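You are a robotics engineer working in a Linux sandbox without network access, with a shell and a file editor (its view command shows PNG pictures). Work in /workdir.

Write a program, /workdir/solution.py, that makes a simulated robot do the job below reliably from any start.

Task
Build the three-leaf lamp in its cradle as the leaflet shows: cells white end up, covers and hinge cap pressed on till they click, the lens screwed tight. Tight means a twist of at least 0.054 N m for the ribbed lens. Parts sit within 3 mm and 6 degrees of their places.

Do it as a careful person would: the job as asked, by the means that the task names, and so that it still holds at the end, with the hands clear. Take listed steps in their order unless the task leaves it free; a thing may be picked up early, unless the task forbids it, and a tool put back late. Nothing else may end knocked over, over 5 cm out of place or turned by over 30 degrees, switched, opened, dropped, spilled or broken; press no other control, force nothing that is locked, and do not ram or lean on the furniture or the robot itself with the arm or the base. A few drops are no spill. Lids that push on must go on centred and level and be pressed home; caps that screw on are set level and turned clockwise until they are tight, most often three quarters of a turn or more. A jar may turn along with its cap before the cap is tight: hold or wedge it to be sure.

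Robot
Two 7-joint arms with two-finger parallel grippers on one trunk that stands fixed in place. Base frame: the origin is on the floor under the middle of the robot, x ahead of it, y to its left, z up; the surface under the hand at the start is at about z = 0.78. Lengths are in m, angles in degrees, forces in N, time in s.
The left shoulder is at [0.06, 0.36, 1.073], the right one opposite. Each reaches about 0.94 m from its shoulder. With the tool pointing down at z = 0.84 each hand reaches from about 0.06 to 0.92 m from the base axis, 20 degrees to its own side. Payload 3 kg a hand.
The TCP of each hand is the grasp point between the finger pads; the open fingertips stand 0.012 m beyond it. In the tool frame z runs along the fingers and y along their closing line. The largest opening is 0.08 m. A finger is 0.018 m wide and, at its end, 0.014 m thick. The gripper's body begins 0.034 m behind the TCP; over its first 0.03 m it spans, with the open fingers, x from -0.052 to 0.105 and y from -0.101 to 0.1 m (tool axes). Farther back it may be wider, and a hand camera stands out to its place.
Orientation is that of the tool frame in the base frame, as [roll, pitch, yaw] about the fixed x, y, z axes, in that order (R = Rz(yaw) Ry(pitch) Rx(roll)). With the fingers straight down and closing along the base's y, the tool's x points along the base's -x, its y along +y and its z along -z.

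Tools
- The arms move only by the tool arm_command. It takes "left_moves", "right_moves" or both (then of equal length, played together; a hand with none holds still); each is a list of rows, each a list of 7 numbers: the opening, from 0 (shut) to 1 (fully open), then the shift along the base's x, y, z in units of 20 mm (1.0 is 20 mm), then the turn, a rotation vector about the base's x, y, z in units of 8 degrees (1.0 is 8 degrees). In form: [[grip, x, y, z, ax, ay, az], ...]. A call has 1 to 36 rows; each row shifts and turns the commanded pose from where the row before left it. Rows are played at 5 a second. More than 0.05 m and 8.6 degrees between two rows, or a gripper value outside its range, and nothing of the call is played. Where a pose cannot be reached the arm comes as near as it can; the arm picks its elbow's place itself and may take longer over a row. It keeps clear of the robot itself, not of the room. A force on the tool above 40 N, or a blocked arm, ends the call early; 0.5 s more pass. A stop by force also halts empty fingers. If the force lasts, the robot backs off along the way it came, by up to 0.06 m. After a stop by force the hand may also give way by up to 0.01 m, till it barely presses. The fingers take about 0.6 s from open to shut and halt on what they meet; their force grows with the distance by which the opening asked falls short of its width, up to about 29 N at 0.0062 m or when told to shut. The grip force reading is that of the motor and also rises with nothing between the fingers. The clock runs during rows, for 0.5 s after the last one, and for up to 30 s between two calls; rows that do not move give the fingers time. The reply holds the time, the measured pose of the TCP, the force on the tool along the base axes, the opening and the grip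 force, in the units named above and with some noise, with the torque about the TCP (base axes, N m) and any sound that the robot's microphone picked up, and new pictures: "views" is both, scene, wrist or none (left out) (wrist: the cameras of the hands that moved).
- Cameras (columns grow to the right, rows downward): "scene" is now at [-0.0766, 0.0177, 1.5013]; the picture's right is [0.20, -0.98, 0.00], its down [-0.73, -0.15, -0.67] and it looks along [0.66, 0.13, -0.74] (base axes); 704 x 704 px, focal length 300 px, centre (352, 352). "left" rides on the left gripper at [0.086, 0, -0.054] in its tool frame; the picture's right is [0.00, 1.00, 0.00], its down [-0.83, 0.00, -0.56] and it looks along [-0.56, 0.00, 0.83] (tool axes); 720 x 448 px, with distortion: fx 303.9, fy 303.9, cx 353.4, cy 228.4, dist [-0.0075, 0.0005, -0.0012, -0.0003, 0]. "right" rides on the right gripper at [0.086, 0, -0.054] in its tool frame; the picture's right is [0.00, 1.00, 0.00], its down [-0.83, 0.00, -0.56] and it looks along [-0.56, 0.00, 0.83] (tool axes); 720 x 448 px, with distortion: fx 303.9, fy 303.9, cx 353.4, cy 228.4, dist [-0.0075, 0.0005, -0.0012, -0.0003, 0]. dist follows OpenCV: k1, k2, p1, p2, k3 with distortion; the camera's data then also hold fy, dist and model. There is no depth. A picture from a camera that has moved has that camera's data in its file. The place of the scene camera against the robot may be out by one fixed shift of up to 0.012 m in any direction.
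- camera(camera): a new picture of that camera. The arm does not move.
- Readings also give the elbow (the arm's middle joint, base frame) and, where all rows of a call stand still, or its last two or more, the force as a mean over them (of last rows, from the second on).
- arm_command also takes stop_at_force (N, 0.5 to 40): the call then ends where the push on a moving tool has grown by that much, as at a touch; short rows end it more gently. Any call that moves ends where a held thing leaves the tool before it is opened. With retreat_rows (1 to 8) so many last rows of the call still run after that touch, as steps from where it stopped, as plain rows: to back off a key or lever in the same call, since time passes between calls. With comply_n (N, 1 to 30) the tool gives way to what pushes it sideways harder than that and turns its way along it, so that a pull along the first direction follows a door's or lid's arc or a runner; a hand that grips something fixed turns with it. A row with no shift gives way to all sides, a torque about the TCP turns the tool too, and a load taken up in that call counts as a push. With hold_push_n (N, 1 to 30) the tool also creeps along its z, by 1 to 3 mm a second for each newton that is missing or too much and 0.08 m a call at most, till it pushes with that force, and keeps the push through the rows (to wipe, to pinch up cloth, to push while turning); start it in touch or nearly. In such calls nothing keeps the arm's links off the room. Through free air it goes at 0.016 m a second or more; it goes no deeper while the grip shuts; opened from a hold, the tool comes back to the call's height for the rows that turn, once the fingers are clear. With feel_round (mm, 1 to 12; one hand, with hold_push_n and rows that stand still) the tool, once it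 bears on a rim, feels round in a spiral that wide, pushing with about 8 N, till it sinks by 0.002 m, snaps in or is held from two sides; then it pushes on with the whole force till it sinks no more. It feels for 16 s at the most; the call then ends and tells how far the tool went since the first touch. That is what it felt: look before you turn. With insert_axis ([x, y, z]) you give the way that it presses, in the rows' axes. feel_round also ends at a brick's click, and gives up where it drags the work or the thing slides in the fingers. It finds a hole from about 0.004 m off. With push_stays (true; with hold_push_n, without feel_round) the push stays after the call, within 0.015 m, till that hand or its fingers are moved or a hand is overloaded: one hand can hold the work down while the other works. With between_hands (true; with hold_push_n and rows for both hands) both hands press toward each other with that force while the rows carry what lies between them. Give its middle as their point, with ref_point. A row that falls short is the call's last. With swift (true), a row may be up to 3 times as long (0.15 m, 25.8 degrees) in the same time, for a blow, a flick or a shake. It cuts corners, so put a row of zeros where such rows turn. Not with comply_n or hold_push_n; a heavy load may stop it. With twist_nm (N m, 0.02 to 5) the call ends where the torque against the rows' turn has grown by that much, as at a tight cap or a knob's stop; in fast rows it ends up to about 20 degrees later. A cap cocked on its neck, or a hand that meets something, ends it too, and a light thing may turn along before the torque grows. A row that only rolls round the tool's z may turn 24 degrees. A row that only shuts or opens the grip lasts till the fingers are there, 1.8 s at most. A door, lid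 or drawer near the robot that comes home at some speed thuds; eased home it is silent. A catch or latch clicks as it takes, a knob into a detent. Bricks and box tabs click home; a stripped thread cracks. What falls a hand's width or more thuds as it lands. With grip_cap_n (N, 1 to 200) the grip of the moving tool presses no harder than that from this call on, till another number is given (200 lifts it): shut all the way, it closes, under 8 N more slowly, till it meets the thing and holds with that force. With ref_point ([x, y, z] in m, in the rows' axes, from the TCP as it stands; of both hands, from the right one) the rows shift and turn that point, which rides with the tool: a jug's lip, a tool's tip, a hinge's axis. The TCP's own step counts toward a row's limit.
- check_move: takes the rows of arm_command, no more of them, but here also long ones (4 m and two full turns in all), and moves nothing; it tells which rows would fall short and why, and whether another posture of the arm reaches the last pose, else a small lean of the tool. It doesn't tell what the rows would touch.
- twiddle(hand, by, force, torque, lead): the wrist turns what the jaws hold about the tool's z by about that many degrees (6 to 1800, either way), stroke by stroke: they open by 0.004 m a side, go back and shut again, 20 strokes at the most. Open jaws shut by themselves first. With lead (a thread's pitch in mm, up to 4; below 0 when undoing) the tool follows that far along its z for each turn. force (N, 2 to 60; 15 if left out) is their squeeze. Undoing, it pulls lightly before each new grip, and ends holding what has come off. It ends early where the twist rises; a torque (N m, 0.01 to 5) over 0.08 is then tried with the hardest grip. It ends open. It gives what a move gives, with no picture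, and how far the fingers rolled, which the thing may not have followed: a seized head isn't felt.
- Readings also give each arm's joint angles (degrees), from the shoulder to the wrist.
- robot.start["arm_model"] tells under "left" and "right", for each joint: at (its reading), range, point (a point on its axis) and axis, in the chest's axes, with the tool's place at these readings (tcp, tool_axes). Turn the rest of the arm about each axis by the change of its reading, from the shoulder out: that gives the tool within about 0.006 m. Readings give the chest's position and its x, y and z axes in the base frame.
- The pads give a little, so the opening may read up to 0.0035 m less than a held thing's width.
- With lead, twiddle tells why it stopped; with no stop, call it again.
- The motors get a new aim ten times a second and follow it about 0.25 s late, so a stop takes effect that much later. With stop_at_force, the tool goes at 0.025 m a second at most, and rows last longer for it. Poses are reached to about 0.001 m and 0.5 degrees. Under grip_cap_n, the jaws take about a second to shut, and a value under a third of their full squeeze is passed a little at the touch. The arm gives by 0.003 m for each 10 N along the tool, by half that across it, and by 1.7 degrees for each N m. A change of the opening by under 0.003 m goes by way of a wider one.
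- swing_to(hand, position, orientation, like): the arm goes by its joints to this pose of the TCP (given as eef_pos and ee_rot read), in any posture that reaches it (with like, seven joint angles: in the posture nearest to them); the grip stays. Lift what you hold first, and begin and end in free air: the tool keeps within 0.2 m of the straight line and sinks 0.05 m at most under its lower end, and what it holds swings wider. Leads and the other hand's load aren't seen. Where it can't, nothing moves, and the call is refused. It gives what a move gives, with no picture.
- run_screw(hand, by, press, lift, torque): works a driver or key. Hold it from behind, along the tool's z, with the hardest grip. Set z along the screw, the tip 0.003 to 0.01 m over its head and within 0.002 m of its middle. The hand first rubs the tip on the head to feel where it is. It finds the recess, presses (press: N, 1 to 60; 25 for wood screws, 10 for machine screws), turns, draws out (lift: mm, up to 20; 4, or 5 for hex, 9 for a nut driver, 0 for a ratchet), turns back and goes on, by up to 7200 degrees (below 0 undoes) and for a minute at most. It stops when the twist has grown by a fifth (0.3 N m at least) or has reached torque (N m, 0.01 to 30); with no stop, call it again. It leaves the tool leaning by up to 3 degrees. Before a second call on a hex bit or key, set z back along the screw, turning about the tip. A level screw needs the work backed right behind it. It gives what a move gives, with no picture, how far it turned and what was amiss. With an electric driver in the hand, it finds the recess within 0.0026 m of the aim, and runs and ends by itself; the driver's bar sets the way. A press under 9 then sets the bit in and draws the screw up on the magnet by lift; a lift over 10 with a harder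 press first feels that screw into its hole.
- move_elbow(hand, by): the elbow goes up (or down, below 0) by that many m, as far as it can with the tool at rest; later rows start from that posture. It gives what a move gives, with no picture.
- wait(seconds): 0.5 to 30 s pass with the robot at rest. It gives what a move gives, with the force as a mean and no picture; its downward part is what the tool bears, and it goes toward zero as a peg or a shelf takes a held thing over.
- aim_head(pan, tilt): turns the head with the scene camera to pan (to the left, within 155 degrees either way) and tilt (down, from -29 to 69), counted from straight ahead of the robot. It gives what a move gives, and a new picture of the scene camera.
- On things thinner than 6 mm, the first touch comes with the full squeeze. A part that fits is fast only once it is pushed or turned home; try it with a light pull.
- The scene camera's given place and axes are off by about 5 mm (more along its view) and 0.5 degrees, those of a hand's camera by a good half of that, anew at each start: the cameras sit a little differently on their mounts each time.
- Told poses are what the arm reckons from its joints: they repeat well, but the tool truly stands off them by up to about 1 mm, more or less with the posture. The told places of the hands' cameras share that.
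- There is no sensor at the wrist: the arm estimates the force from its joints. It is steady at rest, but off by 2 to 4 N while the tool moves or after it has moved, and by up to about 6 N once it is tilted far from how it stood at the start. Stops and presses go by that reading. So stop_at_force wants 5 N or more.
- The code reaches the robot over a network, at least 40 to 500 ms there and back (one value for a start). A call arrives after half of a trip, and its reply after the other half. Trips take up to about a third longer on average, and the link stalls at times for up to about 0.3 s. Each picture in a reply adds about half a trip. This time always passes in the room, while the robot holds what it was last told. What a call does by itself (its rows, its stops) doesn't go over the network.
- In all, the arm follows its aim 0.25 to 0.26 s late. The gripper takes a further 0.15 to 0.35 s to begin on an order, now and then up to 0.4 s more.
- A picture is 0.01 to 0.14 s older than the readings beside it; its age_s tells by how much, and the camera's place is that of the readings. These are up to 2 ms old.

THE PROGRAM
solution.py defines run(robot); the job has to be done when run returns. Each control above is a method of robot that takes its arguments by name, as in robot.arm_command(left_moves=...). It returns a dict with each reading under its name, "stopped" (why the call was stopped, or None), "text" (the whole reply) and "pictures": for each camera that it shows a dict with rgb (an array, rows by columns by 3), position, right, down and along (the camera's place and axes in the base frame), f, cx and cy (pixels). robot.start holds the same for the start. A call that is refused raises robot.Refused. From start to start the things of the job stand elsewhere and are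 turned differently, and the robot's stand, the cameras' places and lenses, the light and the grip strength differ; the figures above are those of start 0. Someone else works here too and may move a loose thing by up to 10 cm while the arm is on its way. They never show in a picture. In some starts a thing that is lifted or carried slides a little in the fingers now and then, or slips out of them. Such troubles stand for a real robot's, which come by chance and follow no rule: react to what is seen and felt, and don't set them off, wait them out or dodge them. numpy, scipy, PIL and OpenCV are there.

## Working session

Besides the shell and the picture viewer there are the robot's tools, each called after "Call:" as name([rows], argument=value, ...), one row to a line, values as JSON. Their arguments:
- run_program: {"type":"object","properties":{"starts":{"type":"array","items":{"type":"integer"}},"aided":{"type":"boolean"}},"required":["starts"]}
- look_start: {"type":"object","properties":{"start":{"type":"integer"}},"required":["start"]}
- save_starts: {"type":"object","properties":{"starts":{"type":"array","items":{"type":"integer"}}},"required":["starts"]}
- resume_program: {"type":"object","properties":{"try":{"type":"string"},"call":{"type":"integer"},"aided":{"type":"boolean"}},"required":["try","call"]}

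Start 0 reads:
time_s: 0.0
left_eef_pos: [0.5788, 0.3245, 1.1024]
left_ee_rot: [180.0, 0.0, 180.0]
left_ft_force: [0.0, 0.0, 0.0]
left_ft_torque: [0.0, 0.0, 0.0]
left_width: 0.08
left_finger_force: 0.0
left_joint angles: [0.5, -6.0, 3.3, 120.9, 0.4, 65.2, 3.6]
left_elbow: [0.1091, 0.3552, 1.3962]
right_eef_pos: [0.5592, -0.2259, 1.137]
right_ee_rot: [180.0, 0.0, 179.9]
right_ft_force: [0.0, 0.0, 0.0]
right_ft_torque: [0.0, 0.0, 0.0]
right_width: 0.08
right_finger_force: 0.0
right_joint angles: [10.0, -7.6, 4.8, 117.5, 0.7, 70.1, 14.6]
right_elbow: [0.0979, -0.3459, 1.3969]
chest position: [0.0001, 0.0001, 1.073]
chest axes: [[1.0, -0.0002, 0.0], [0.0002, 1.0, 0.0], [0.0, 0.0, 1.0]]
head pan, tilt: [11.5, 48.0]
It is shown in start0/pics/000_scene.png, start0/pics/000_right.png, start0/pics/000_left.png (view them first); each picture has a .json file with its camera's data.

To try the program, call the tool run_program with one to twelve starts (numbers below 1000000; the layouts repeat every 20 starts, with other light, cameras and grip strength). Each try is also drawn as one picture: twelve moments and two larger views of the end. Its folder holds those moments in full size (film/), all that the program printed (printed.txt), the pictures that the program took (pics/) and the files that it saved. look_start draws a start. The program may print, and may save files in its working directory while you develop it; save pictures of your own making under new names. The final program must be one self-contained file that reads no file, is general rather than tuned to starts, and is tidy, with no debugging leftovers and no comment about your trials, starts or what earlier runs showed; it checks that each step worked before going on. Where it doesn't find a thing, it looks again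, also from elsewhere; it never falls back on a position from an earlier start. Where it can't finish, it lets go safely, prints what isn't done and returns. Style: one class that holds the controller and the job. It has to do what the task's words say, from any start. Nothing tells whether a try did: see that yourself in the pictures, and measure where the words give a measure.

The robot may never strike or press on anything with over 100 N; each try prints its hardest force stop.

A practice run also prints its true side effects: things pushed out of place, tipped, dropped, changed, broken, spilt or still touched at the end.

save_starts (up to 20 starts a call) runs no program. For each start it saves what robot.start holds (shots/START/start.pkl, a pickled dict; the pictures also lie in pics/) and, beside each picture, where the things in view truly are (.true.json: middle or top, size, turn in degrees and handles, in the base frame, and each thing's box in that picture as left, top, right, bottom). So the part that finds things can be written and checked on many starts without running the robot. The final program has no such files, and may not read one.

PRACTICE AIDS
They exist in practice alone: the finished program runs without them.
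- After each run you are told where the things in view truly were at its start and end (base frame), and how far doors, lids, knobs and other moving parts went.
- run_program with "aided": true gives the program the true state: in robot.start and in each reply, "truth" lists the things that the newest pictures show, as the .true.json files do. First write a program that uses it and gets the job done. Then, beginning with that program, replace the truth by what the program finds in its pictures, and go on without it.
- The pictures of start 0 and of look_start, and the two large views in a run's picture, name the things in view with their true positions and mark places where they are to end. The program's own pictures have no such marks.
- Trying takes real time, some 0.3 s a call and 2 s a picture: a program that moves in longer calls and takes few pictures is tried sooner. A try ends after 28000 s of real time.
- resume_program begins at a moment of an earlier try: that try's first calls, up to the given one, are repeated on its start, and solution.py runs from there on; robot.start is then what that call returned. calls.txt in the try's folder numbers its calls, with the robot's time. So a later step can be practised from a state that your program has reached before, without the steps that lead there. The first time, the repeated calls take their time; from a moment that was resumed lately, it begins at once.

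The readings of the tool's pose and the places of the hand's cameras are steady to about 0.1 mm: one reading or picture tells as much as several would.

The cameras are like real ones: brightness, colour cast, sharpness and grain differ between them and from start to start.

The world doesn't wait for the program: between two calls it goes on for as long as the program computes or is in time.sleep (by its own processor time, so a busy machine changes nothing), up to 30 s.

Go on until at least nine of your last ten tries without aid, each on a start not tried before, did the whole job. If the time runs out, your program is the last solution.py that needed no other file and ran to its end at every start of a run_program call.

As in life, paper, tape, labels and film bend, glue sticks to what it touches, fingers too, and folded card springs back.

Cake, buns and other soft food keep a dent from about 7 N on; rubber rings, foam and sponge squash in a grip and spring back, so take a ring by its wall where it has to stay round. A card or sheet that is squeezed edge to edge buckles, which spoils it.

```bash
cd /workdir && ls -laR . | head -50 && cat start0/pics/*.json
```

```text
.:
total 16
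drwxr-xr-x  4 agent agent 4096 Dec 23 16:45 .
drwxr-xr-x 22 root  root  4096 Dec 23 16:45 ..
drwxr-xr-x  2 agent agent 4096 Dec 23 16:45 pics
drwxr-xr-x  3 agent agent 4096 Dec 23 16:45 start0

./pics:
total 8
drwxr-xr-x 2 agent agent 4096 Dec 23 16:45 .
drwxr-xr-x 4 agent agent 4096 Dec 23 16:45 ..

./start0:
total 12
drwxr-xr-x 3 agent agent 4096 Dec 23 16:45 .
drwxr-xr-x 4 agent agent 4096 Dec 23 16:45 ..
drwxr-xr-x 2 agent agent 4096 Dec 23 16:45 pics

./start0/pics:
total 1608
drwxr-xr-x 2 agent agent   4096 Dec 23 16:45 .
drwxr-xr-x 3 agent agent   4096 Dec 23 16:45 ..
-rw-r--r-- 1 agent agent    275 Jan  1  1970 000_left.json
-rw-r--r-- 1 agent agent 454066 Jan  1  1970 000_left.png
-rw-r--r-- 1 agent agent    276 Jan  1  1970 000_right.json
-rw-r--r-- 1 agent agent 468963 Jan  1  1970 000_right.png
-rw-r--r-- 1 agent agent    199 Jan  1  1970 000_scene.json
-rw-r--r-- 1 agent agent 696586 Jan  1  1970 000_scene.png
{"position": [0.4928, 0.3247, 1.1569], "right": [0.0001, 1.0, 0.0019], "down": [0.8263, -0.0012, 0.5632], "along": [0.5632, 0.0016, -0.8263], "f": 303.9, "cx": 353.4, "cy": 228.4, "fy": 303.9, "dist": [-0.0075, 0.0005, -0.0012, -0.0003, 0], "model": "radial", "age_s": 0.044}{"position": [0.4738, -0.2264, 1.1906], "right": [0.0015, 1.0, 0.0022], "down": [0.8263, -0.0025, 0.5632], "along": [0.5632, 0.0009, -0.8263], "f": 303.9, "cx": 353.4, "cy": 228.4, "fy": 303.9, "dist": [-0.0075, 0.0005, -0.0012, -0.0003, 0], "model": "radial", "age_s": 0.025}{"position": [-0.0766, 0.0177, 1.5013], "right": [0.1984, -0.9801, 0.0], "down": [-0.7287, -0.1475, -0.6687], "along": [0.6554, 0.1327, -0.7435], "f": 300.3, "cx": 352.0, "cy": 352.0, "age_s": 0.033}
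```

View /workdir/start0/pics/000_scene.png

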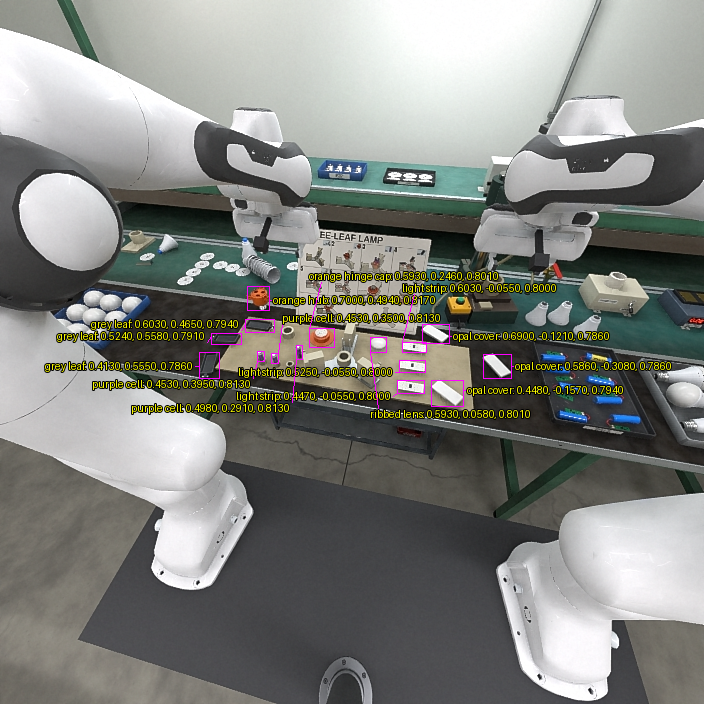

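View /workdir/start0/pics/000_right.png

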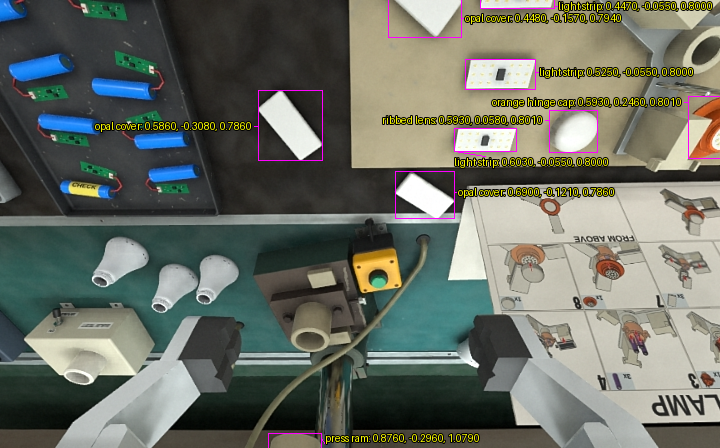

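View /workdir/start0/pics/000_left.png

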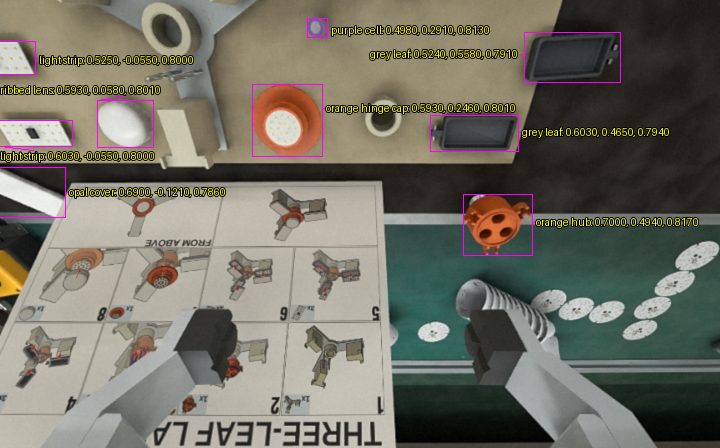

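Call:
save_starts(starts=[0,1,2,3,4,5,6,7,8,9,10,11,12,13,14,15,16,17,18,19])

```text
shots/0: start.pkl, pics/000_scene.true.json, pics/000_right.true.json, pics/000_left.true.json
shots/1: start.pkl, pics/000_scene.true.json, pics/000_right.true.json, pics/000_left.true.json
shots/2: start.pkl, pics/000_scene.true.json, pics/000_right.true.json, pics/000_left.true.json
shots/3: start.pkl, pics/000_scene.true.json, pics/000_right.true.json, pics/000_left.true.json
shots/4: start.pkl, pics/000_scene.true.json, pics/000_right.true.json, pics/000_left.true.json
shots/5: start.pkl, pics/000_scene.true.json, pics/000_right.true.json, pics/000_left.true.json
shots/6: start.pkl, pics/000_scene.true.json, pics/000_right.true.json, pics/000_left.true.json
shots/7: start.pkl, pics/000_scene.true.json, pics/000_right.true.json, pics/000_left.true.json
shots/8: start.pkl, pics/000_scene.true.json, pics/000_right.true.json, pics/000_left.true.json
shots/9: start.pkl, pics/000_scene.true.json, pics/000_right.true.json, pics/000_left.true.json
shots/10: start.pkl, pics/000_scene.true.json, pics/000_right.true.json, pics/000_left.true.json
shots/11: start.pkl, pics/000_scene.true.json, pics/000_right.true.json, pics/000_left.true.json
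shots/12: start.pkl, pics/000_scene.true.json, pics/000_right.true.json, pics/000_left.true.json
shots/13: start.pkl, pics/000_scene.true.json, pics/000_right.true.json, pics/000_left.true.json
shots/14: start.pkl, pics/000_scene.true.json, pics/000_right.true.json, pics/000_left.true.json
shots/15: start.pkl, pics/000_scene.true.json, pics/000_right.true.json, pics/000_left.true.json
shots/16: start.pkl, pics/000_scene.true.json, pics/000_right.true.json, pics/000_left.true.json
shots/17: start.pkl, pics/000_scene.true.json, pics/000_right.true.json, pics/000_left.true.json
shots/18: start.pkl, pics/000_scene.true.json, pics/000_right.true.json, pics/000_left.true.json
shots/19: start.pkl, pics/000_scene.true.json, pics/000_right.true.json, pics/000_left.true.json
```

```bash
cd /workdir && nproc && free -g && python3 -c "
import sys, numpy, scipy, cv2, PIL
print(sys.version, numpy.__version__, scipy.__version__, cv2.__version__, PIL.__version__)"; pip list 2>/dev/null
```

```text
2
               total        used        free      shared  buff/cache   available
Mem:               3           0           3           0           0           3
Swap:              0           0           0
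3.13.15 (main, Aug  5 2026, 12:25:43) [GCC 15.3.0] 2.3.5 1.16.1 4.12.0 12.3.0
```

```bash
cd /workdir && ls -R shots/0 && cat shots/0/pics/000_scene.true.json && echo && python3 -c "
import pickle
d=pickle.load(open('shots/0/start.pkl','rb'))
for k,v in d.items():
    if k=='pictures':
        for c,p in v.items(): print(c,{a:(b if a!='rgb' else b.shape) for a,b in p.items()})
    else: print(k,':',v)
"
```

```text
shots/0:
pics
start.pkl

shots/0/pics:
000_left.json
000_left.png
000_left.true.json
000_right.json
000_right.png
000_right.true.json
000_scene.json
000_scene.png
000_scene.true.json
{"time_s": 0.0, "things": [{"name": "orange hub", "centre": [0.7, 0.494, 0.817], "size": [0.079, 0.07, 0.075], "yaw": 157.0, "tilt": 0, "foot_top_z": [0.78, 0.855], "box": [247, 286, 269, 310]}, {"name": "purple cell", "centre": [0.453, 0.395, 0.813], "size": [0.014, 0.014, 0.05], "yaw": -90.0, "tilt": 0, "foot_top_z": [0.788, 0.838], "box": [257, 351, 264, 361]}, {"name": "grey leaf", "centre": [0.413, 0.555, 0.786], "size": [0.097, 0.04, 0.013], "yaw": 17.0, "tilt": 0, "foot_top_z": [0.78, 0.793], "box": [199, 352, 219, 378]}, {"name": "light strip", "centre": [0.447, -0.055, 0.8], "size": [0.074, 0.03, 0.005], "yaw": -90.0, "tilt": 0, "foot_top_z": [0.797, 0.802], "box": [397, 380, 424, 393]}, {"name": "purple cell", "centre": [0.453, 0.35, 0.813], "size": [0.014, 0.014, 0.05], "yaw": -90.0, "tilt": 0, "foot_top_z": [0.788, 0.838], "box": [271, 353, 278, 363]}, {"name": "grey leaf", "centre": [0.524, 0.558, 0.791], "size": [0.097, 0.04, 0.013], "yaw": -87.0, "tilt": 7, "foot_top_z": [0.778, 0.804], "box": [211, 333, 241, 344]}, {"name": "light strip", "centre": [0.525, -0.055, 0.8], "size": [0.074, 0.03, 0.005], "yaw": -90.0, "tilt": 0, "foot_top_z": [0.797, 0.802], "box": [399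, 360, 425, 372]}, {"name": "purple cell", "centre": [0.498, 0.291, 0.813], "size": [0.014, 0.014, 0.05], "yaw": -51.0, "tilt": 0, "foot_top_z": [0.788, 0.838], "box": [296, 345, 302, 359]}, {"name": "grey leaf", "centre": [0.603, 0.465, 0.794], "size": [0.097, 0.04, 0.013], "yaw": 90.0, "tilt": 0, "foot_top_z": [0.788, 0.801], "box": [245, 319, 274, 332]}, {"name": "light strip", "centre": [0.603, -0.055, 0.8], "size": [0.074, 0.03, 0.005], "yaw": -90.0, "tilt": 0, "foot_top_z": [0.797, 0.802], "box": [402, 342, 426, 352]}, {"name": "opal cover", "centre": [0.69, -0.121, 0.786], "size": [0.084, 0.04, 0.013], "yaw": 56.0, "tilt": 0, "foot_top_z": [0.78, 0.793], "box": [422, 324, 449, 343]}, {"name": "opal cover", "centre": [0.448, -0.157, 0.794], "size": [0.084, 0.04, 0.013], "yaw": 54.0, "tilt": 0, "foot_top_z": [0.788, 0.801], "box": [431, 380, 463, 406]}, {"name": "opal cover", "centre": [0.586, -0.308, 0.786], "size": [0.084, 0.04, 0.013], "yaw": 34.0, "tilt": 0, "foot_top_z": [0.78, 0.793], "box": [483, 354, 511, 378]}, {"name": "orange hinge cap", "centre": [0.593, 0.246, 0.801], "size": [0.082, 0.082, 0.026], "yaw": -90.0, "tilt": 0, "foot_top_z": [0.788, 0.814], "box": [309, 328, 334, 347]}, {"name": "ribbed lens", "centre": [0.593, 0.058, 0.801], "size": [0.051, 0.051, 0.026], "yaw": -90.0, "tilt": 0, "foot_top_z": [0.788, 0.814], "box": [370, 337, 386, 352]}, {"name": "press ram", "centre": [0.876, -0.296, 1.079], "moves": "slides", "axis": [0.0, 0.0, -1.0], "now": 0.0, "shut_open": [0.0, 0.105]}]}
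stopped : None
text : time_s: 0.0
left_eef_pos: [0.5788, 0.3245, 1.1024]
left_ee_rot: [180.0, 0.0, 180.0]
left_ft_force: [0.0, 0.0, 0.0]
left_ft_torque: [0.0, 0.0, 0.0]
left_width: 0.08
left_finger_force: 0.0
left_joint angles: [0.5, -6.0, 3.3, 120.9, 0.4, 65.2, 3.6]
left_elbow: [0.1091, 0.3552, 1.3962]
right_eef_pos: [0.5592, -0.2259, 1.137]
right_ee_rot: [180.0, 0.0, 179.9]
right_ft_force: [0.0, 0.0, 0.0]
right_ft_torque: [0.0, 0.0, 0.0]
right_width: 0.08
right_finger_force: 0.0
right_joint angles: [10.0, -7.6, 4.8, 117.5, 0.7, 70.1, 14.6]
right_elbow: [0.0979, -0.3459, 1.3969]
chest position: [0.0001, 0.0001, 1.073]
chest axes: [[1.0, -0.0002, 0.0], [0.0002, 1.0, 0.0], [0.0, 0.0, 1.0]]
head pan, tilt: [11.5, 48.0]
time_s : 0.0
left_eef_pos : [0.5788, 0.3245, 1.1024]
left_ee_rot : [180.0, 0.0, 180.0]
left_ft_force : [0.0, 0.0, 0.0]
left_ft_torque : [0.0, 0.0, 0.0]
left_width : 0.08
left_finger_force : 0.0
left_joint angles : [0.5, -6.0, 3.3, 120.9, 0.4, 65.2, 3.6]
left_elbow : [0.1091, 0.3552, 1.3962]
right_eef_pos : [0.5592, -0.2259, 1.137]
right_ee_rot : [180.0, 0.0, 179.9]
right_ft_force : [0.0, 0.0, 0.0]
right_ft_torque : [0.0, 0.0, 0.0]
right_width : 0.08
right_finger_force : 0.0
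right_joint angles : [10.0, -7.6, 4.8, 117.5, 0.7, 70.1, 14.6]
right_elbow : [0.0979, -0.3459, 1.3969]
chest position : [0.0001, 0.0001, 1.073]
chest axes : [[1.0, -0.0002, 0.0], [0.0002, 1.0, 0.0], [0.0, 0.0, 1.0]]
head pan, tilt : [11.5, 48.0]
scene {'position': array([-0.0766,  0.0177,  1.5013]), 'right': array([ 0.1984, -0.9801,  0.    ]), 'down': array([-0.7287, -0.1475, -0.6687]), 'along': array([ 0.6554,  0.1327, -0.7435]), 'f': 300.3, 'cx': 352.0, 'cy': 352.0, 'age_s': 0.033, 'rgb': (704, 704, 3)}
right {'position': array([ 0.4738, -0.2264,  1.1906]), 'right': array([0.0015, 1.    , 0.0022]), 'down': array([ 0.8263, -0.0025,  0.5632]), 'along': array([ 0.5632,  0.0009, -0.8263]), 'f': 303.9, 'cx': 353.4, 'cy': 228.4, 'fy': 303.9, 'dist': array([-0.0075,  0.0005, -0.0012, -0.0003,  0.    ]), 'model': 'radial', 'age_s': 0.025, 'rgb': (448, 720, 3)}
left {'position': array([0.4928, 0.3247, 1.1569]), 'right': array([1.0e-04, 1.0e+00, 1.9e-03]), 'down': array([ 0.8263, -0.0012,  0.5632]), 'along': array([ 0.5632,  0.0016, -0.8263]), 'f': 303.9, 'cx': 353.4, 'cy': 228.4, 'fy': 303.9, 'dist': array([-0.0075,  0.0005, -0.0012, -0.0003,  0.    ]), 'model': 'radial', 'age_s': 0.044, 'rgb': (448, 720, 3)}
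arm_model : {'left': {'at': [0.46, -6.04, 3.34, 120.86, 0.38, 65.17, 3.64], 'range': [[-164.0, 164.0], [-99.0, 99.0], [-164.0, 164.0], [6.0, 174.0], [-164.0, 164.0], [-33.0, 179.0], [-209.0, 119.0]], 'point': [[0.06, 0.36, 0.0], [0.06, 0.36, 0.0], [0.0267, 0.3603, 0.3142], [0.1086, 0.3548, 0.3229], [0.4909, 0.33, 0.2365], [0.4909, 0.33, 0.2365], [0.5788, 0.3245, 0.1295]], 'axis': [[0.0, 0.0, -1.0], [0.0081, 1.0, 0.0], [0.1053, -0.0008, -0.9944], [0.066, 0.9978, 0.0061], [-0.9057, 0.0573, 0.4199], [0.0632, 0.998, 0.0001], [0.0, -0.0001, 1.0]], 'slides': [False, False, False, False, False, False, False], 'tcp': [0.5788, 0.3245, 0.0295], 'tool_axes': [[-1.0, -0.0003, 0.0], [-0.0003, 1.0, 0.0001], [0.0, 0.0001, -1.0]]}, 'right': {'at': [10.03, -7.63, 4.76, 117.5, 0.68, 70.11, 14.58], 'range': [[-164.0, 164.0], [-99.0, 99.0], [-164.0, 164.0], [6.0, 174.0], [-164.0, 164.0], [-33.0, 179.0], [-209.0, 119.0]], 'point': [[0.06, -0.36, 0.0], [0.06, -0.36, 0.0], [0.0187, -0.3673, 0.3132], [0.0977, -0.3464, 0.3241], [0.4742, -0.2479, 0.271], [0.4742, -0.2479, 0.271], [0.5594, -0.2258, 0.164]], 'axis': [[0.0, 0.0, 1.0], [-0.1742, 0.9847, 0.0], [-0.1307, -0.0231, 0.9911], [-0.2546, 0.967, -0.011], [0.9103, 0.2358, -0.3402], [-0.2507, 0.9681, 0.0002], [-0.0001, 0.0002, -1.0]], 'slides': [False, False, False, False, False, False, False], 'tcp': [0.5594, -0.2258, 0.064], 'tool_axes': [[-1.0, 0.0011, 0.0001], [0.0011, 1.0, 0.0002], [-0.0001, 0.0002, -1.0]]}}
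```

View /workdir/shots/0/pics/000_scene.png

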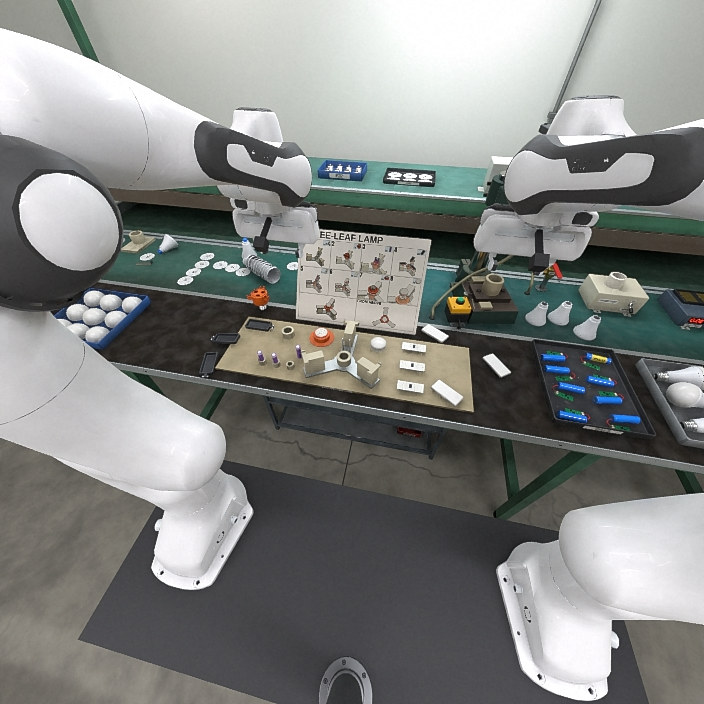

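```bash
cd /workdir && mkdir -p v && python3 -c "
import json
for s in range(20):
    print('--- start',s)
    t=json.load(open(f'shots/{s}/pics/000_scene.true.json'))
    for x in sorted(t['things'],key=lambda x:x['name']):
        if 'size' in x: print('  %-18s'%x['name'],x['centre'],x['size'],x['yaw'],x['tilt'],x['foot_top_z'])
        else: print('  ',x)
" | head -190
python3 -c "
from PIL import Image
im=Image.open('shots/0/pics/000_scene.png').crop((180,220,530,430)).resize((1400,840),Image.LANCZOS); im.save('v/a.png')
im=Image.open('shots/0/pics/000_left.png').rotate(180).resize((1440,896),Image.LANCZOS); im.save('v/b.png')
"
```

```text
--- start 0
  grey leaf          [0.413, 0.555, 0.786] [0.097, 0.04, 0.013] 17.0 0 [0.78, 0.793]
  grey leaf          [0.524, 0.558, 0.791] [0.097, 0.04, 0.013] -87.0 7 [0.778, 0.804]
  grey leaf          [0.603, 0.465, 0.794] [0.097, 0.04, 0.013] 90.0 0 [0.788, 0.801]
  light strip        [0.447, -0.055, 0.8] [0.074, 0.03, 0.005] -90.0 0 [0.797, 0.802]
  light strip        [0.525, -0.055, 0.8] [0.074, 0.03, 0.005] -90.0 0 [0.797, 0.802]
  light strip        [0.603, -0.055, 0.8] [0.074, 0.03, 0.005] -90.0 0 [0.797, 0.802]
  opal cover         [0.69, -0.121, 0.786] [0.084, 0.04, 0.013] 56.0 0 [0.78, 0.793]
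  opal cover         [0.448, -0.157, 0.794] [0.084, 0.04, 0.013] 54.0 0 [0.788, 0.801]
  opal cover         [0.586, -0.308, 0.786] [0.084, 0.04, 0.013] 34.0 0 [0.78, 0.793]
  orange hinge cap   [0.593, 0.246, 0.801] [0.082, 0.082, 0.026] -90.0 0 [0.788, 0.814]
  orange hub         [0.7, 0.494, 0.817] [0.079, 0.07, 0.075] 157.0 0 [0.78, 0.855]
   {'name': 'press ram', 'centre': [0.876, -0.296, 1.079], 'moves': 'slides', 'axis': [0.0, 0.0, -1.0], 'now': 0.0, 'shut_open': [0.0, 0.105]}
  purple cell        [0.453, 0.395, 0.813] [0.014, 0.014, 0.05] -90.0 0 [0.788, 0.838]
  purple cell        [0.453, 0.35, 0.813] [0.014, 0.014, 0.05] -90.0 0 [0.788, 0.838]
  purple cell        [0.498, 0.291, 0.813] [0.014, 0.014, 0.05] -51.0 0 [0.788, 0.838]
  ribbed lens        [0.593, 0.058, 0.801] [0.051, 0.051, 0.026] -90.0 0 [0.788, 0.814]
--- start 1
  battery            [0.588, -0.631, 0.793] [0.018, 0.018, 0.065] -4.0 90 [0.784, 0.802]
  grey leaf          [0.634, 0.314, 0.794] [0.097, 0.04, 0.013] -16.0 0 [0.788, 0.801]
  grey leaf          [0.676, 0.43, 0.786] [0.097, 0.04, 0.013] -133.0 0 [0.78, 0.793]
  grey leaf          [0.778, 0.32, 0.794] [0.097, 0.04, 0.013] -145.0 0 [0.788, 0.801]
  light strip        [0.597, -0.205, 0.8] [0.074, 0.03, 0.005] -90.0 0 [0.797, 0.802]
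  light strip        [0.675, -0.205, 0.8] [0.074, 0.03, 0.005] -90.0 0 [0.797, 0.802]
  light strip        [0.753, -0.205, 0.8] [0.074, 0.03, 0.005] -90.0 0 [0.797, 0.802]
  opal cover         [0.564, -0.321, 0.794] [0.084, 0.04, 0.013] -20.0 0 [0.788, 0.801]
  opal cover         [0.675, -0.322, 0.794] [0.084, 0.04, 0.013] -90.0 0 [0.788, 0.801]
  opal cover         [0.703, -0.466, 0.786] [0.084, 0.04, 0.013] 123.0 0 [0.78, 0.793]
  orange hinge cap   [0.743, 0.096, 0.801] [0.082, 0.082, 0.026] -90.0 0 [0.788, 0.814]
  orange hub         [0.739, 0.21, 0.825] [0.079, 0.07, 0.075] -70.0 0 [0.788, 0.863]
  purple cell        [0.603, 0.245, 0.813] [0.014, 0.014, 0.05] -90.0 0 [0.788, 0.838]
  purple cell        [0.603, 0.2, 0.813] [0.014, 0.014, 0.05] -90.0 0 [0.788, 0.838]
  purple cell        [0.627, 0.143, 0.813] [0.014, 0.014, 0.05] -19.0 0 [0.788, 0.838]
  ribbed lens        [0.743, -0.092, 0.801] [0.051, 0.051, 0.026] -90.0 0 [0.788, 0.814]
--- start 2
  grey leaf          [0.713, 0.328, 0.791] [0.097, 0.04, 0.013] -98.0 11 [0.78, 0.803]
  grey leaf          [0.575, 0.265, 0.794] [0.097, 0.04, 0.013] 90.0 0 [0.788, 0.801]
  grey leaf          [0.653, 0.265, 0.794] [0.097, 0.04, 0.013] 90.0 0 [0.788, 0.801]
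  lamp cradle        [0.572, -0.05, 0.825] [0.235, 0.205, 0.075] -90.0 0 [0.788, 0.863]
  light strip        [0.497, -0.255, 0.8] [0.074, 0.03, 0.005] -90.0 0 [0.797, 0.802]
  light strip        [0.575, -0.255, 0.8] [0.074, 0.03, 0.005] -90.0 0 [0.797, 0.802]
  light strip        [0.653, -0.255, 0.8] [0.074, 0.03, 0.005] -90.0 0 [0.797, 0.802]
  opal cover         [0.462, -0.454, 0.791] [0.084, 0.04, 0.013] 93.0 8 [0.779, 0.804]
  opal cover         [0.575, -0.372, 0.794] [0.084, 0.04, 0.013] -90.0 0 [0.788, 0.801]
  opal cover         [0.671, -0.396, 0.794] [0.084, 0.04, 0.013] -84.0 0 [0.788, 0.801]
  orange hinge cap   [0.643, 0.046, 0.801] [0.082, 0.082, 0.026] -90.0 0 [0.788, 0.814]
  orange hub         [0.639, 0.16, 0.825] [0.079, 0.07, 0.075] -70.0 0 [0.788, 0.863]
  purple cell        [0.521, 0.344, 0.805] [0.014, 0.014, 0.05] -85.0 0 [0.78, 0.83]
  purple cell        [0.511, 0.131, 0.813] [0.014, 0.014, 0.05] -100.0 0 [0.788, 0.838]
  purple cell        [0.524, 0.088, 0.813] [0.014, 0.014, 0.05] 2.0 0 [0.788, 0.838]
  ribbed lens        [0.643, -0.142, 0.801] [0.051, 0.051, 0.026] -90.0 0 [0.788, 0.814]
--- start 3
  grey leaf          [0.497, 0.365, 0.794] [0.097, 0.04, 0.013] 90.0 0 [0.788, 0.801]
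  grey leaf          [0.63, 0.442, 0.793] [0.097, 0.04, 0.013] -68.0 9 [0.778, 0.807]
  grey leaf          [0.769, 0.37, 0.787] [0.097, 0.04, 0.013] -105.0 0 [0.78, 0.793]
  light strip        [0.497, -0.155, 0.8] [0.074, 0.03, 0.005] -90.0 0 [0.797, 0.802]
  light strip        [0.575, -0.155, 0.8] [0.074, 0.03, 0.005] -90.0 0 [0.797, 0.802]
  light strip        [0.653, -0.155, 0.8] [0.074, 0.03, 0.005] -90.0 0 [0.797, 0.802]
  opal cover         [0.459, -0.32, 0.794] [0.084, 0.04, 0.013] 101.0 0 [0.788, 0.801]
  opal cover         [0.571, -0.309, 0.794] [0.084, 0.04, 0.013] 47.0 0 [0.788, 0.801]
  opal cover         [0.718, -0.271, 0.791] [0.084, 0.04, 0.013] -108.0 18 [0.778, 0.803]
  orange hinge cap   [0.643, 0.146, 0.801] [0.082, 0.082, 0.026] -90.0 0 [0.788, 0.814]
  orange hub         [0.596, 0.239, 0.825] [0.079, 0.07, 0.075] 175.0 0 [0.788, 0.863]
   {'name': 'press ram', 'centre': [0.926, -0.396, 1.079], 'moves': 'slides', 'axis': [0.0, 0.0, -1.0], 'now': 0.0, 'shut_open': [0.0, 0.105], 'box': [467, 237, 472, 247]}
  purple cell        [0.503, 0.295, 0.813] [0.014, 0.014, 0.05] -90.0 0 [0.788, 0.838]
  purple cell        [0.48, 0.242, 0.813] [0.014, 0.014, 0.05] -78.0 0 [0.788, 0.838]
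  purple cell        [0.721, 0.052, 0.801] [0.014, 0.014, 0.05] 180.0 47 [0.779, 0.824]
  ribbed lens        [0.643, -0.042, 0.801] [0.051, 0.051, 0.026] -90.0 0 [0.788, 0.814]
--- start 4
  grey leaf          [0.497, 0.315, 0.793] [0.097, 0.04, 0.013] -74.0 13 [0.779, 0.806]
  grey leaf          [0.657, 0.387, 0.786] [0.097, 0.04, 0.013] 2.0 0 [0.78, 0.793]
  grey leaf          [0.773, 0.304, 0.792] [0.097, 0.04, 0.013] -41.0 6 [0.78, 0.803]
  lamp cradle        [0.622, -0.05, 0.825] [0.235, 0.205, 0.075] -90.0 0 [0.788, 0.863]
  light strip        [0.547, -0.255, 0.8] [0.074, 0.03, 0.005] -90.0 0 [0.797, 0.802]
  light strip        [0.625, -0.255, 0.8] [0.074, 0.03, 0.005] -90.0 0 [0.797, 0.802]
  light strip        [0.703, -0.255, 0.8] [0.074, 0.03, 0.005] -90.0 0 [0.797, 0.802]
  opal cover         [0.57, -0.505, 0.786] [0.084, 0.04, 0.013] 150.0 0 [0.78, 0.793]
  opal cover         [0.714, -0.351, 0.794] [0.084, 0.04, 0.013] 87.0 0 [0.788, 0.801]
  opal cover         [0.747, -0.444, 0.791] [0.084, 0.04, 0.013] 166.0 13 [0.779, 0.804]
  orange hinge cap   [0.693, 0.046, 0.801] [0.082, 0.082, 0.026] -90.0 0 [0.788, 0.814]
  orange hub         [0.628, 0.16, 0.825] [0.079, 0.07, 0.075] -86.0 0 [0.788, 0.863]
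  purple cell        [0.637, 0.25, 0.813] [0.014, 0.014, 0.05] -156.0 0 [0.788, 0.838]
  purple cell        [0.553, 0.15, 0.813] [0.014, 0.014, 0.05] -90.0 0 [0.788, 0.838]
  purple cell        [0.553, 0.105, 0.813] [0.014, 0.014, 0.05] -90.0 0 [0.788, 0.838]
  ribbed lens        [0.521, -0.372, 0.801] [0.051, 0.051, 0.026] -60.0 0 [0.788, 0.814]
--- start 5
  grey leaf          [0.472, 0.436, 0.794] [0.097, 0.04, 0.013] 58.0 8 [0.78, 0.807]
  grey leaf          [0.575, 0.365, 0.794] [0.097, 0.04, 0.013] 90.0 0 [0.788, 0.801]
  grey leaf          [0.728, 0.403, 0.786] [0.097, 0.04, 0.013] 94.0 0 [0.78, 0.793]
  lamp cradle        [0.572, 0.05, 0.825] [0.235, 0.205, 0.075] -90.0 0 [0.788, 0.863]
  light strip        [0.497, -0.155, 0.8] [0.074, 0.03, 0.005] -90.0 0 [0.797, 0.802]
  light strip        [0.575, -0.155, 0.8] [0.074, 0.03, 0.005] -90.0 0 [0.797, 0.802]
  light strip        [0.653, -0.155, 0.8] [0.074, 0.03, 0.005] -90.0 0 [0.797, 0.802]
  opal cover         [0.497, -0.272, 0.794] [0.084, 0.04, 0.013] -90.0 0 [0.788, 0.801]
  opal cover         [0.575, -0.272, 0.794] [0.084, 0.04, 0.013] -90.0 0 [0.788, 0.801]
  opal cover         [0.644, -0.357, 0.791] [0.084, 0.04, 0.013] 97.0 7 [0.779, 0.803]
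  orange hinge cap   [0.643, 0.146, 0.801] [0.082, 0.082, 0.026] -90.0 0 [0.788, 0.814]
  orange hub         [0.639, 0.26, 0.825] [0.079, 0.07, 0.075] -70.0 0 [0.788, 0.863]
  purple cell        [0.503, 0.295, 0.813] [0.014, 0.014, 0.05] -90.0 0 [0.788, 0.838]
  purple cell        [0.503, 0.25, 0.813] [0.014, 0.014, 0.05] -90.0 0 [0.788, 0.838]
  purple cell        [0.524, 0.204, 0.813] [0.014, 0.014, 0.05] 100.0 0 [0.788, 0.838]
  ribbed lens        [0.748, -0.226, 0.793] [0.051, 0.051, 0.026] -103.0 0 [0.78, 0.806]
--- start 6
   {'name': 'green press button', 'centre': [0.746, -0.191, 0.857], 'moves': 'slides', 'axis': [0.0, 0.0, -1.0], 'now': -0.0, 'shut_open': [0.0, 0.005], 'box': [489, 228, 498, 235]}
  grey leaf          [0.416, 0.477, 0.794] [0.097, 0.04, 0.013] -46.0 0 [0.788, 0.801]
  grey leaf          [0.425, 0.585, 0.786] [0.097, 0.04, 0.013] -161.0 0 [0.78, 0.793]
  grey leaf          [0.667, 0.457, 0.787] [0.097, 0.04, 0.013] 117.0 0 [0.78, 0.793]
  light strip        [0.397, -0.055, 0.8] [0.074, 0.03, 0.005] -90.0 0 [0.797, 0.802]
  light strip        [0.475, -0.055, 0.8] [0.074, 0.03, 0.005] -90.0 0 [0.797, 0.802]
  light strip        [0.553, -0.055, 0.8] [0.074, 0.03, 0.005] -90.0 0 [0.797, 0.802]
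  opal cover         [0.399, -0.288, 0.786] [0.084, 0.04, 0.013] -157.0 0 [0.78, 0.793]
  opal cover         [0.493, -0.156, 0.794] [0.084, 0.04, 0.013] -2.0 0 [0.788, 0.801]
  opal cover         [0.607, -0.226, 0.791] [0.084, 0.04, 0.013] 90.0 18 [0.778, 0.803]
  orange hinge cap   [0.543, 0.246, 0.801] [0.082, 0.082, 0.026] -90.0 0 [0.788, 0.814]
  orange hub         [0.539, 0.36, 0.825] [0.079, 0.07, 0.075] -70.0 0 [0.788, 0.863]
  purple cell        [0.403, 0.395, 0.813] [0.014, 0.014, 0.05] -90.0 0 [0.788, 0.838]
  purple cell        [0.403, 0.35, 0.813] [0.014, 0.014, 0.05] -90.0 0 [0.788, 0.838]
  purple cell        [0.403, 0.305, 0.813] [0.014, 0.014, 0.05] -90.0 0 [0.788, 0.838]
  ribbed lens        [0.543, 0.058, 0.801] [0.051, 0.051, 0.026] -90.0 0 [0.788, 0.814]
--- start 7
  grey leaf          [0.477, 0.326, 0.794] [0.097, 0.04, 0.013] -129.0 0 [0.788, 0.801]
  grey leaf          [0.585, 0.328, 0.794] [0.097, 0.04, 0.013] -73.0 0 [0.788, 0.801]
  grey leaf          [0.678, 0.332, 0.794] [0.097, 0.04, 0.013] -102.0 0 [0.788, 0.801]
  lamp leaflet       [0.807, 0.023, 0.913] [0.42, 0.193, 0.265] -90.0 0 [0.78, 1.046]
  light strip        [0.497, -0.255, 0.8] [0.074, 0.03, 0.005] -90.0 0 [0.797, 0.802]
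  light strip        [0.575, -0.255, 0.8] [0.074, 0.03, 0.005] -90.0 0 [0.797, 0.802]
  light strip        [0.653, -0.255, 0.8] [0.074, 0.03, 0.005] -90.0 0 [0.797, 0.802]
  opal cover         [0.459, -0.371, 0.794] [0.084, 0.04, 0.013] -5.0 0 [0.788, 0.801]
  opal cover         [0.617, -0.504, 0.786] [0.084, 0.04, 0.013] 167.0 0 [0.78, 0.793]
  opal cover         [0.721, -0.336, 0.791] [0.084, 0.04, 0.013] -18.0 7 [0.779, 0.804]
  orange hinge cap   [0.643, 0.046, 0.801] [0.082, 0.082, 0.026] -90.0 0 [0.788, 0.814]
  orange hub         [0.639, 0.16, 0.825] [0.079, 0.07, 0.075] -70.0 0 [0.788, 0.863]
  purple cell        [0.503, 0.195, 0.813] [0.014, 0.014, 0.05] -90.0 0 [0.788, 0.838]
  purple cell        [0.503, 0.15, 0.813] [0.014, 0.014, 0.05] -90.0 0 [0.788, 0.838]
  purple cell        [0.535, 0.099, 0.813] [0.014, 0.014, 0.05] 118.0 0 [0.788, 0.838]
  ribbed lens        [0.558, -0.424, 0.801] [0.051, 0.051, 0.026] -54.0 0 [0.788, 0.814]
--- start 8
  grey leaf          [0.497, 0.365, 0.794] [0.097, 0.04, 0.013] 90.0 0 [0.788, 0.801]
  grey leaf          [0.577, 0.404, 0.794] [0.097, 0.04, 0.013] -67.0 0 [0.788, 0.801]
  grey leaf          [0.701, 0.477, 0.786] [0.097, 0.04, 0.013] -69.0 0 [0.78, 0.793]
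  lamp cradle        [0.572, 0.05, 0.825] [0.235, 0.205, 0.075] -90.0 0 [0.788, 0.863]
  light strip        [0.497, -0.155, 0.8] [0.074, 0.03, 0.005] -90.0 0 [0.797, 0.802]
  light strip        [0.575, -0.155, 0.8] [0.074, 0.03, 0.005] -90.0 0 [0.797, 0.802]
  light strip        [0.653, -0.155, 0.8] [0.074, 0.03, 0.005] -90.0 0 [0.797, 0.802]
  opal cover         [0.51, -0.255, 0.794] [0.084, 0.04, 0.013] -163.0 0 [0.788, 0.801]
  opal cover         [0.496, -0.398, 0.786] [0.084, 0.04, 0.013] -159.0 0 [0.78, 0.793]
  opal cover         [0.687, -0.386, 0.786] [0.084, 0.04, 0.013] -30.0 0 [0.78, 0.793]
  orange hinge cap   [0.643, 0.146, 0.801] [0.082, 0.082, 0.026] -90.0 0 [0.788, 0.814]
  orange hub         [0.763, 0.326, 0.817] [0.079, 0.07, 0.075] 73.0 0 [0.78, 0.855]
  purple cell        [0.457, 0.465, 0.787] [0.014, 0.014, 0.05] 178.0 90 [0.778, 0.795]
  purple cell        [0.503, 0.25, 0.813] [0.014, 0.014, 0.05] -90.0 0 [0.788, 0.838]
  purple cell        [0.503, 0.205, 0.813] [0.014, 0.014, 0.05] -90.0 0 [0.788, 0.838]
  ribbed lens        [0.748, -0.211, 0.793] [0.051, 0.051, 0.026] -153.0 0 [0.78, 0.806]
--- start 9
  grey leaf          [0.587, 0.386, 0.794] [0.097, 0.04, 0.013] 138.0 9 [0.78, 0.807]
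  grey leaf          [0.761, 0.397, 0.792] [0.097, 0.04, 0.013] 32.0 8 [0.78, 0.804]
  grey leaf          [0.8, 0.314, 0.794] [0.097, 0.04, 0.013] -9.0 8 [0.78, 0.808]
  lamp cradle        [0.672, 0.0, 0.825] [0.235, 0.205, 0.075] -90.0 0 [0.788, 0.863]
  light strip        [0.597, -0.205, 0.8] [0.074, 0.03, 0.005] -90.0 0 [0.797, 0.802]
  light strip        [0.675, -0.205, 0.8] [0.074, 0.03, 0.005] -90.0 0 [0.797, 0.802]
  light strip        [0.753, -0.205, 0.8] [0.074, 0.03, 0.005] -90.0 0 [0.797, 0.802]
  opal cover         [0.597, -0.322, 0.794] [0.084, 0.04, 0.013] -90.0 0 [0.788, 0.801]
  opal cover         [0.773, -0.448, 0.786] [0.084, 0.04, 0.013] -137.0 0 [0.78, 0.793]
  opal cover         [0.696, -0.33, 0.794] [0.084, 0.04, 0.013] -18.0 0 [0.788, 0.801]
  orange hinge cap   [0.743, 0.096, 0.801] [0.082, 0.082, 0.026] -90.0 0 [0.788, 0.814]
  orange hub         [0.739, 0.21, 0.825] [0.079, 0.07, 0.075] -70.0 0 [0.788, 0.863]
  purple cell        [0.689, 0.285, 0.813] [0.014, 0.014, 0.05] -35.0 0 [0.788, 0.838]
  purple cell        [0.603, 0.2, 0.813] [0.014, 0.014, 0.05] -90.0 0 [0.788, 0.838]
  purple cell        [0.603, 0.155, 0.813] [0.014, 0.014, 0.05] -90.0 0 [0.788, 0.838]
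  ribbed lens        [0.743, -0.092, 0.801] [0.051, 0.051, 0.026] -90.0 0 [0.788, 0.814]
--- start 10
  grey leaf          [0.466, 0.336, 0.794] [0.097, 0.04, 0.013] -61.0 10 [0.778, 0.809]
  grey leaf          [0.575, 0.265, 0.794] [0.097, 0.04, 0.013] 90.0 0 [0.788, 0.801]
  grey leaf          [0.696, 0.268, 0.794] [0.097, 0.04, 0.013] 33.0 9 [0.78, 0.809]
  lamp cradle        [0.572, -0.05, 0.825] [0.235, 0.205, 0.075] -90.0 0 [0.788, 0.863]
  light strip        [0.497, -0.255, 0.8] [0.074, 0.03, 0.005] -90.0 0 [0.797, 0.802]
  light strip        [0.575, -0.255, 0.8] [0.074, 0.03, 0.005] -90.0 0 [0.797, 0.802]
  light strip        [0.653, -0.255, 0.8] [0.074, 0.03, 0.005] -90.0 0 [0.797, 0.802]
  opal cover         [0.501, -0.442, 0.792] [0.084, 0.04, 0.013] -32.0 11 [0.779, 0.806]
  opal cover         [0.596, -0.443, 0.793] [0.084, 0.04, 0.013] 68.0 9 [0.779, 0.806]
  opal cover         [0.704, -0.443, 0.79] [0.084, 0.04, 0.013] 8.0 17 [0.778, 0.802]
  orange hinge cap   [0.643, 0.046, 0.801] [0.082, 0.082, 0.026] -90.0 0 [0.788, 0.814]
  orange hub         [0.6, 0.154, 0.825] [0.079, 0.07, 0.075] -107.0 0 [0.788, 0.863]
  purple cell        [0.62, 0.258, 0.813] [0.014, 0.014, 0.05] -143.0 0 [0.788, 0.838]
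  purple cell        [0.503, 0.15, 0.813] [0.014, 0.014, 0.05] -90.0 0 [0.788, 0.838]
  purple cell        [0.503, 0.105, 0.813] [0.014, 0.014, 0.05] -90.0 0 [0.788, 0.838]
  ribbed lens        [0.643, -0.142, 0.801] [0.051, 0.051, 0.026] -90.0 0 [0.788, 0.814]
--- start 11
  grey leaf          [0.697, 0.472, 0.787] [0.097, 0.04, 0.013] -7.0 0 [0.78, 0.793]
  grey leaf          [0.48, 0.396, 0.794] [0.097, 0.04, 0.013] 98.0 0 [0.788, 0.801]Traceback (most recent call last):
  File "<string>", line 7, in <module>
    if 'size' in x: print('  %-18s'%x['name'],x['centre'],x['size'],x['yaw'],x['tilt'],x['foot_top_z'])
                    ~~~~~^^^^^^^^^^^^^^^^^^^^^^^^^^^^^^^^^^^^^^^^^^^^^^^^^^^^^^^^^^^^^^^^^^^^^^^^^^^^^^
BrokenPipeError: [Errno 32] Broken pipe
```

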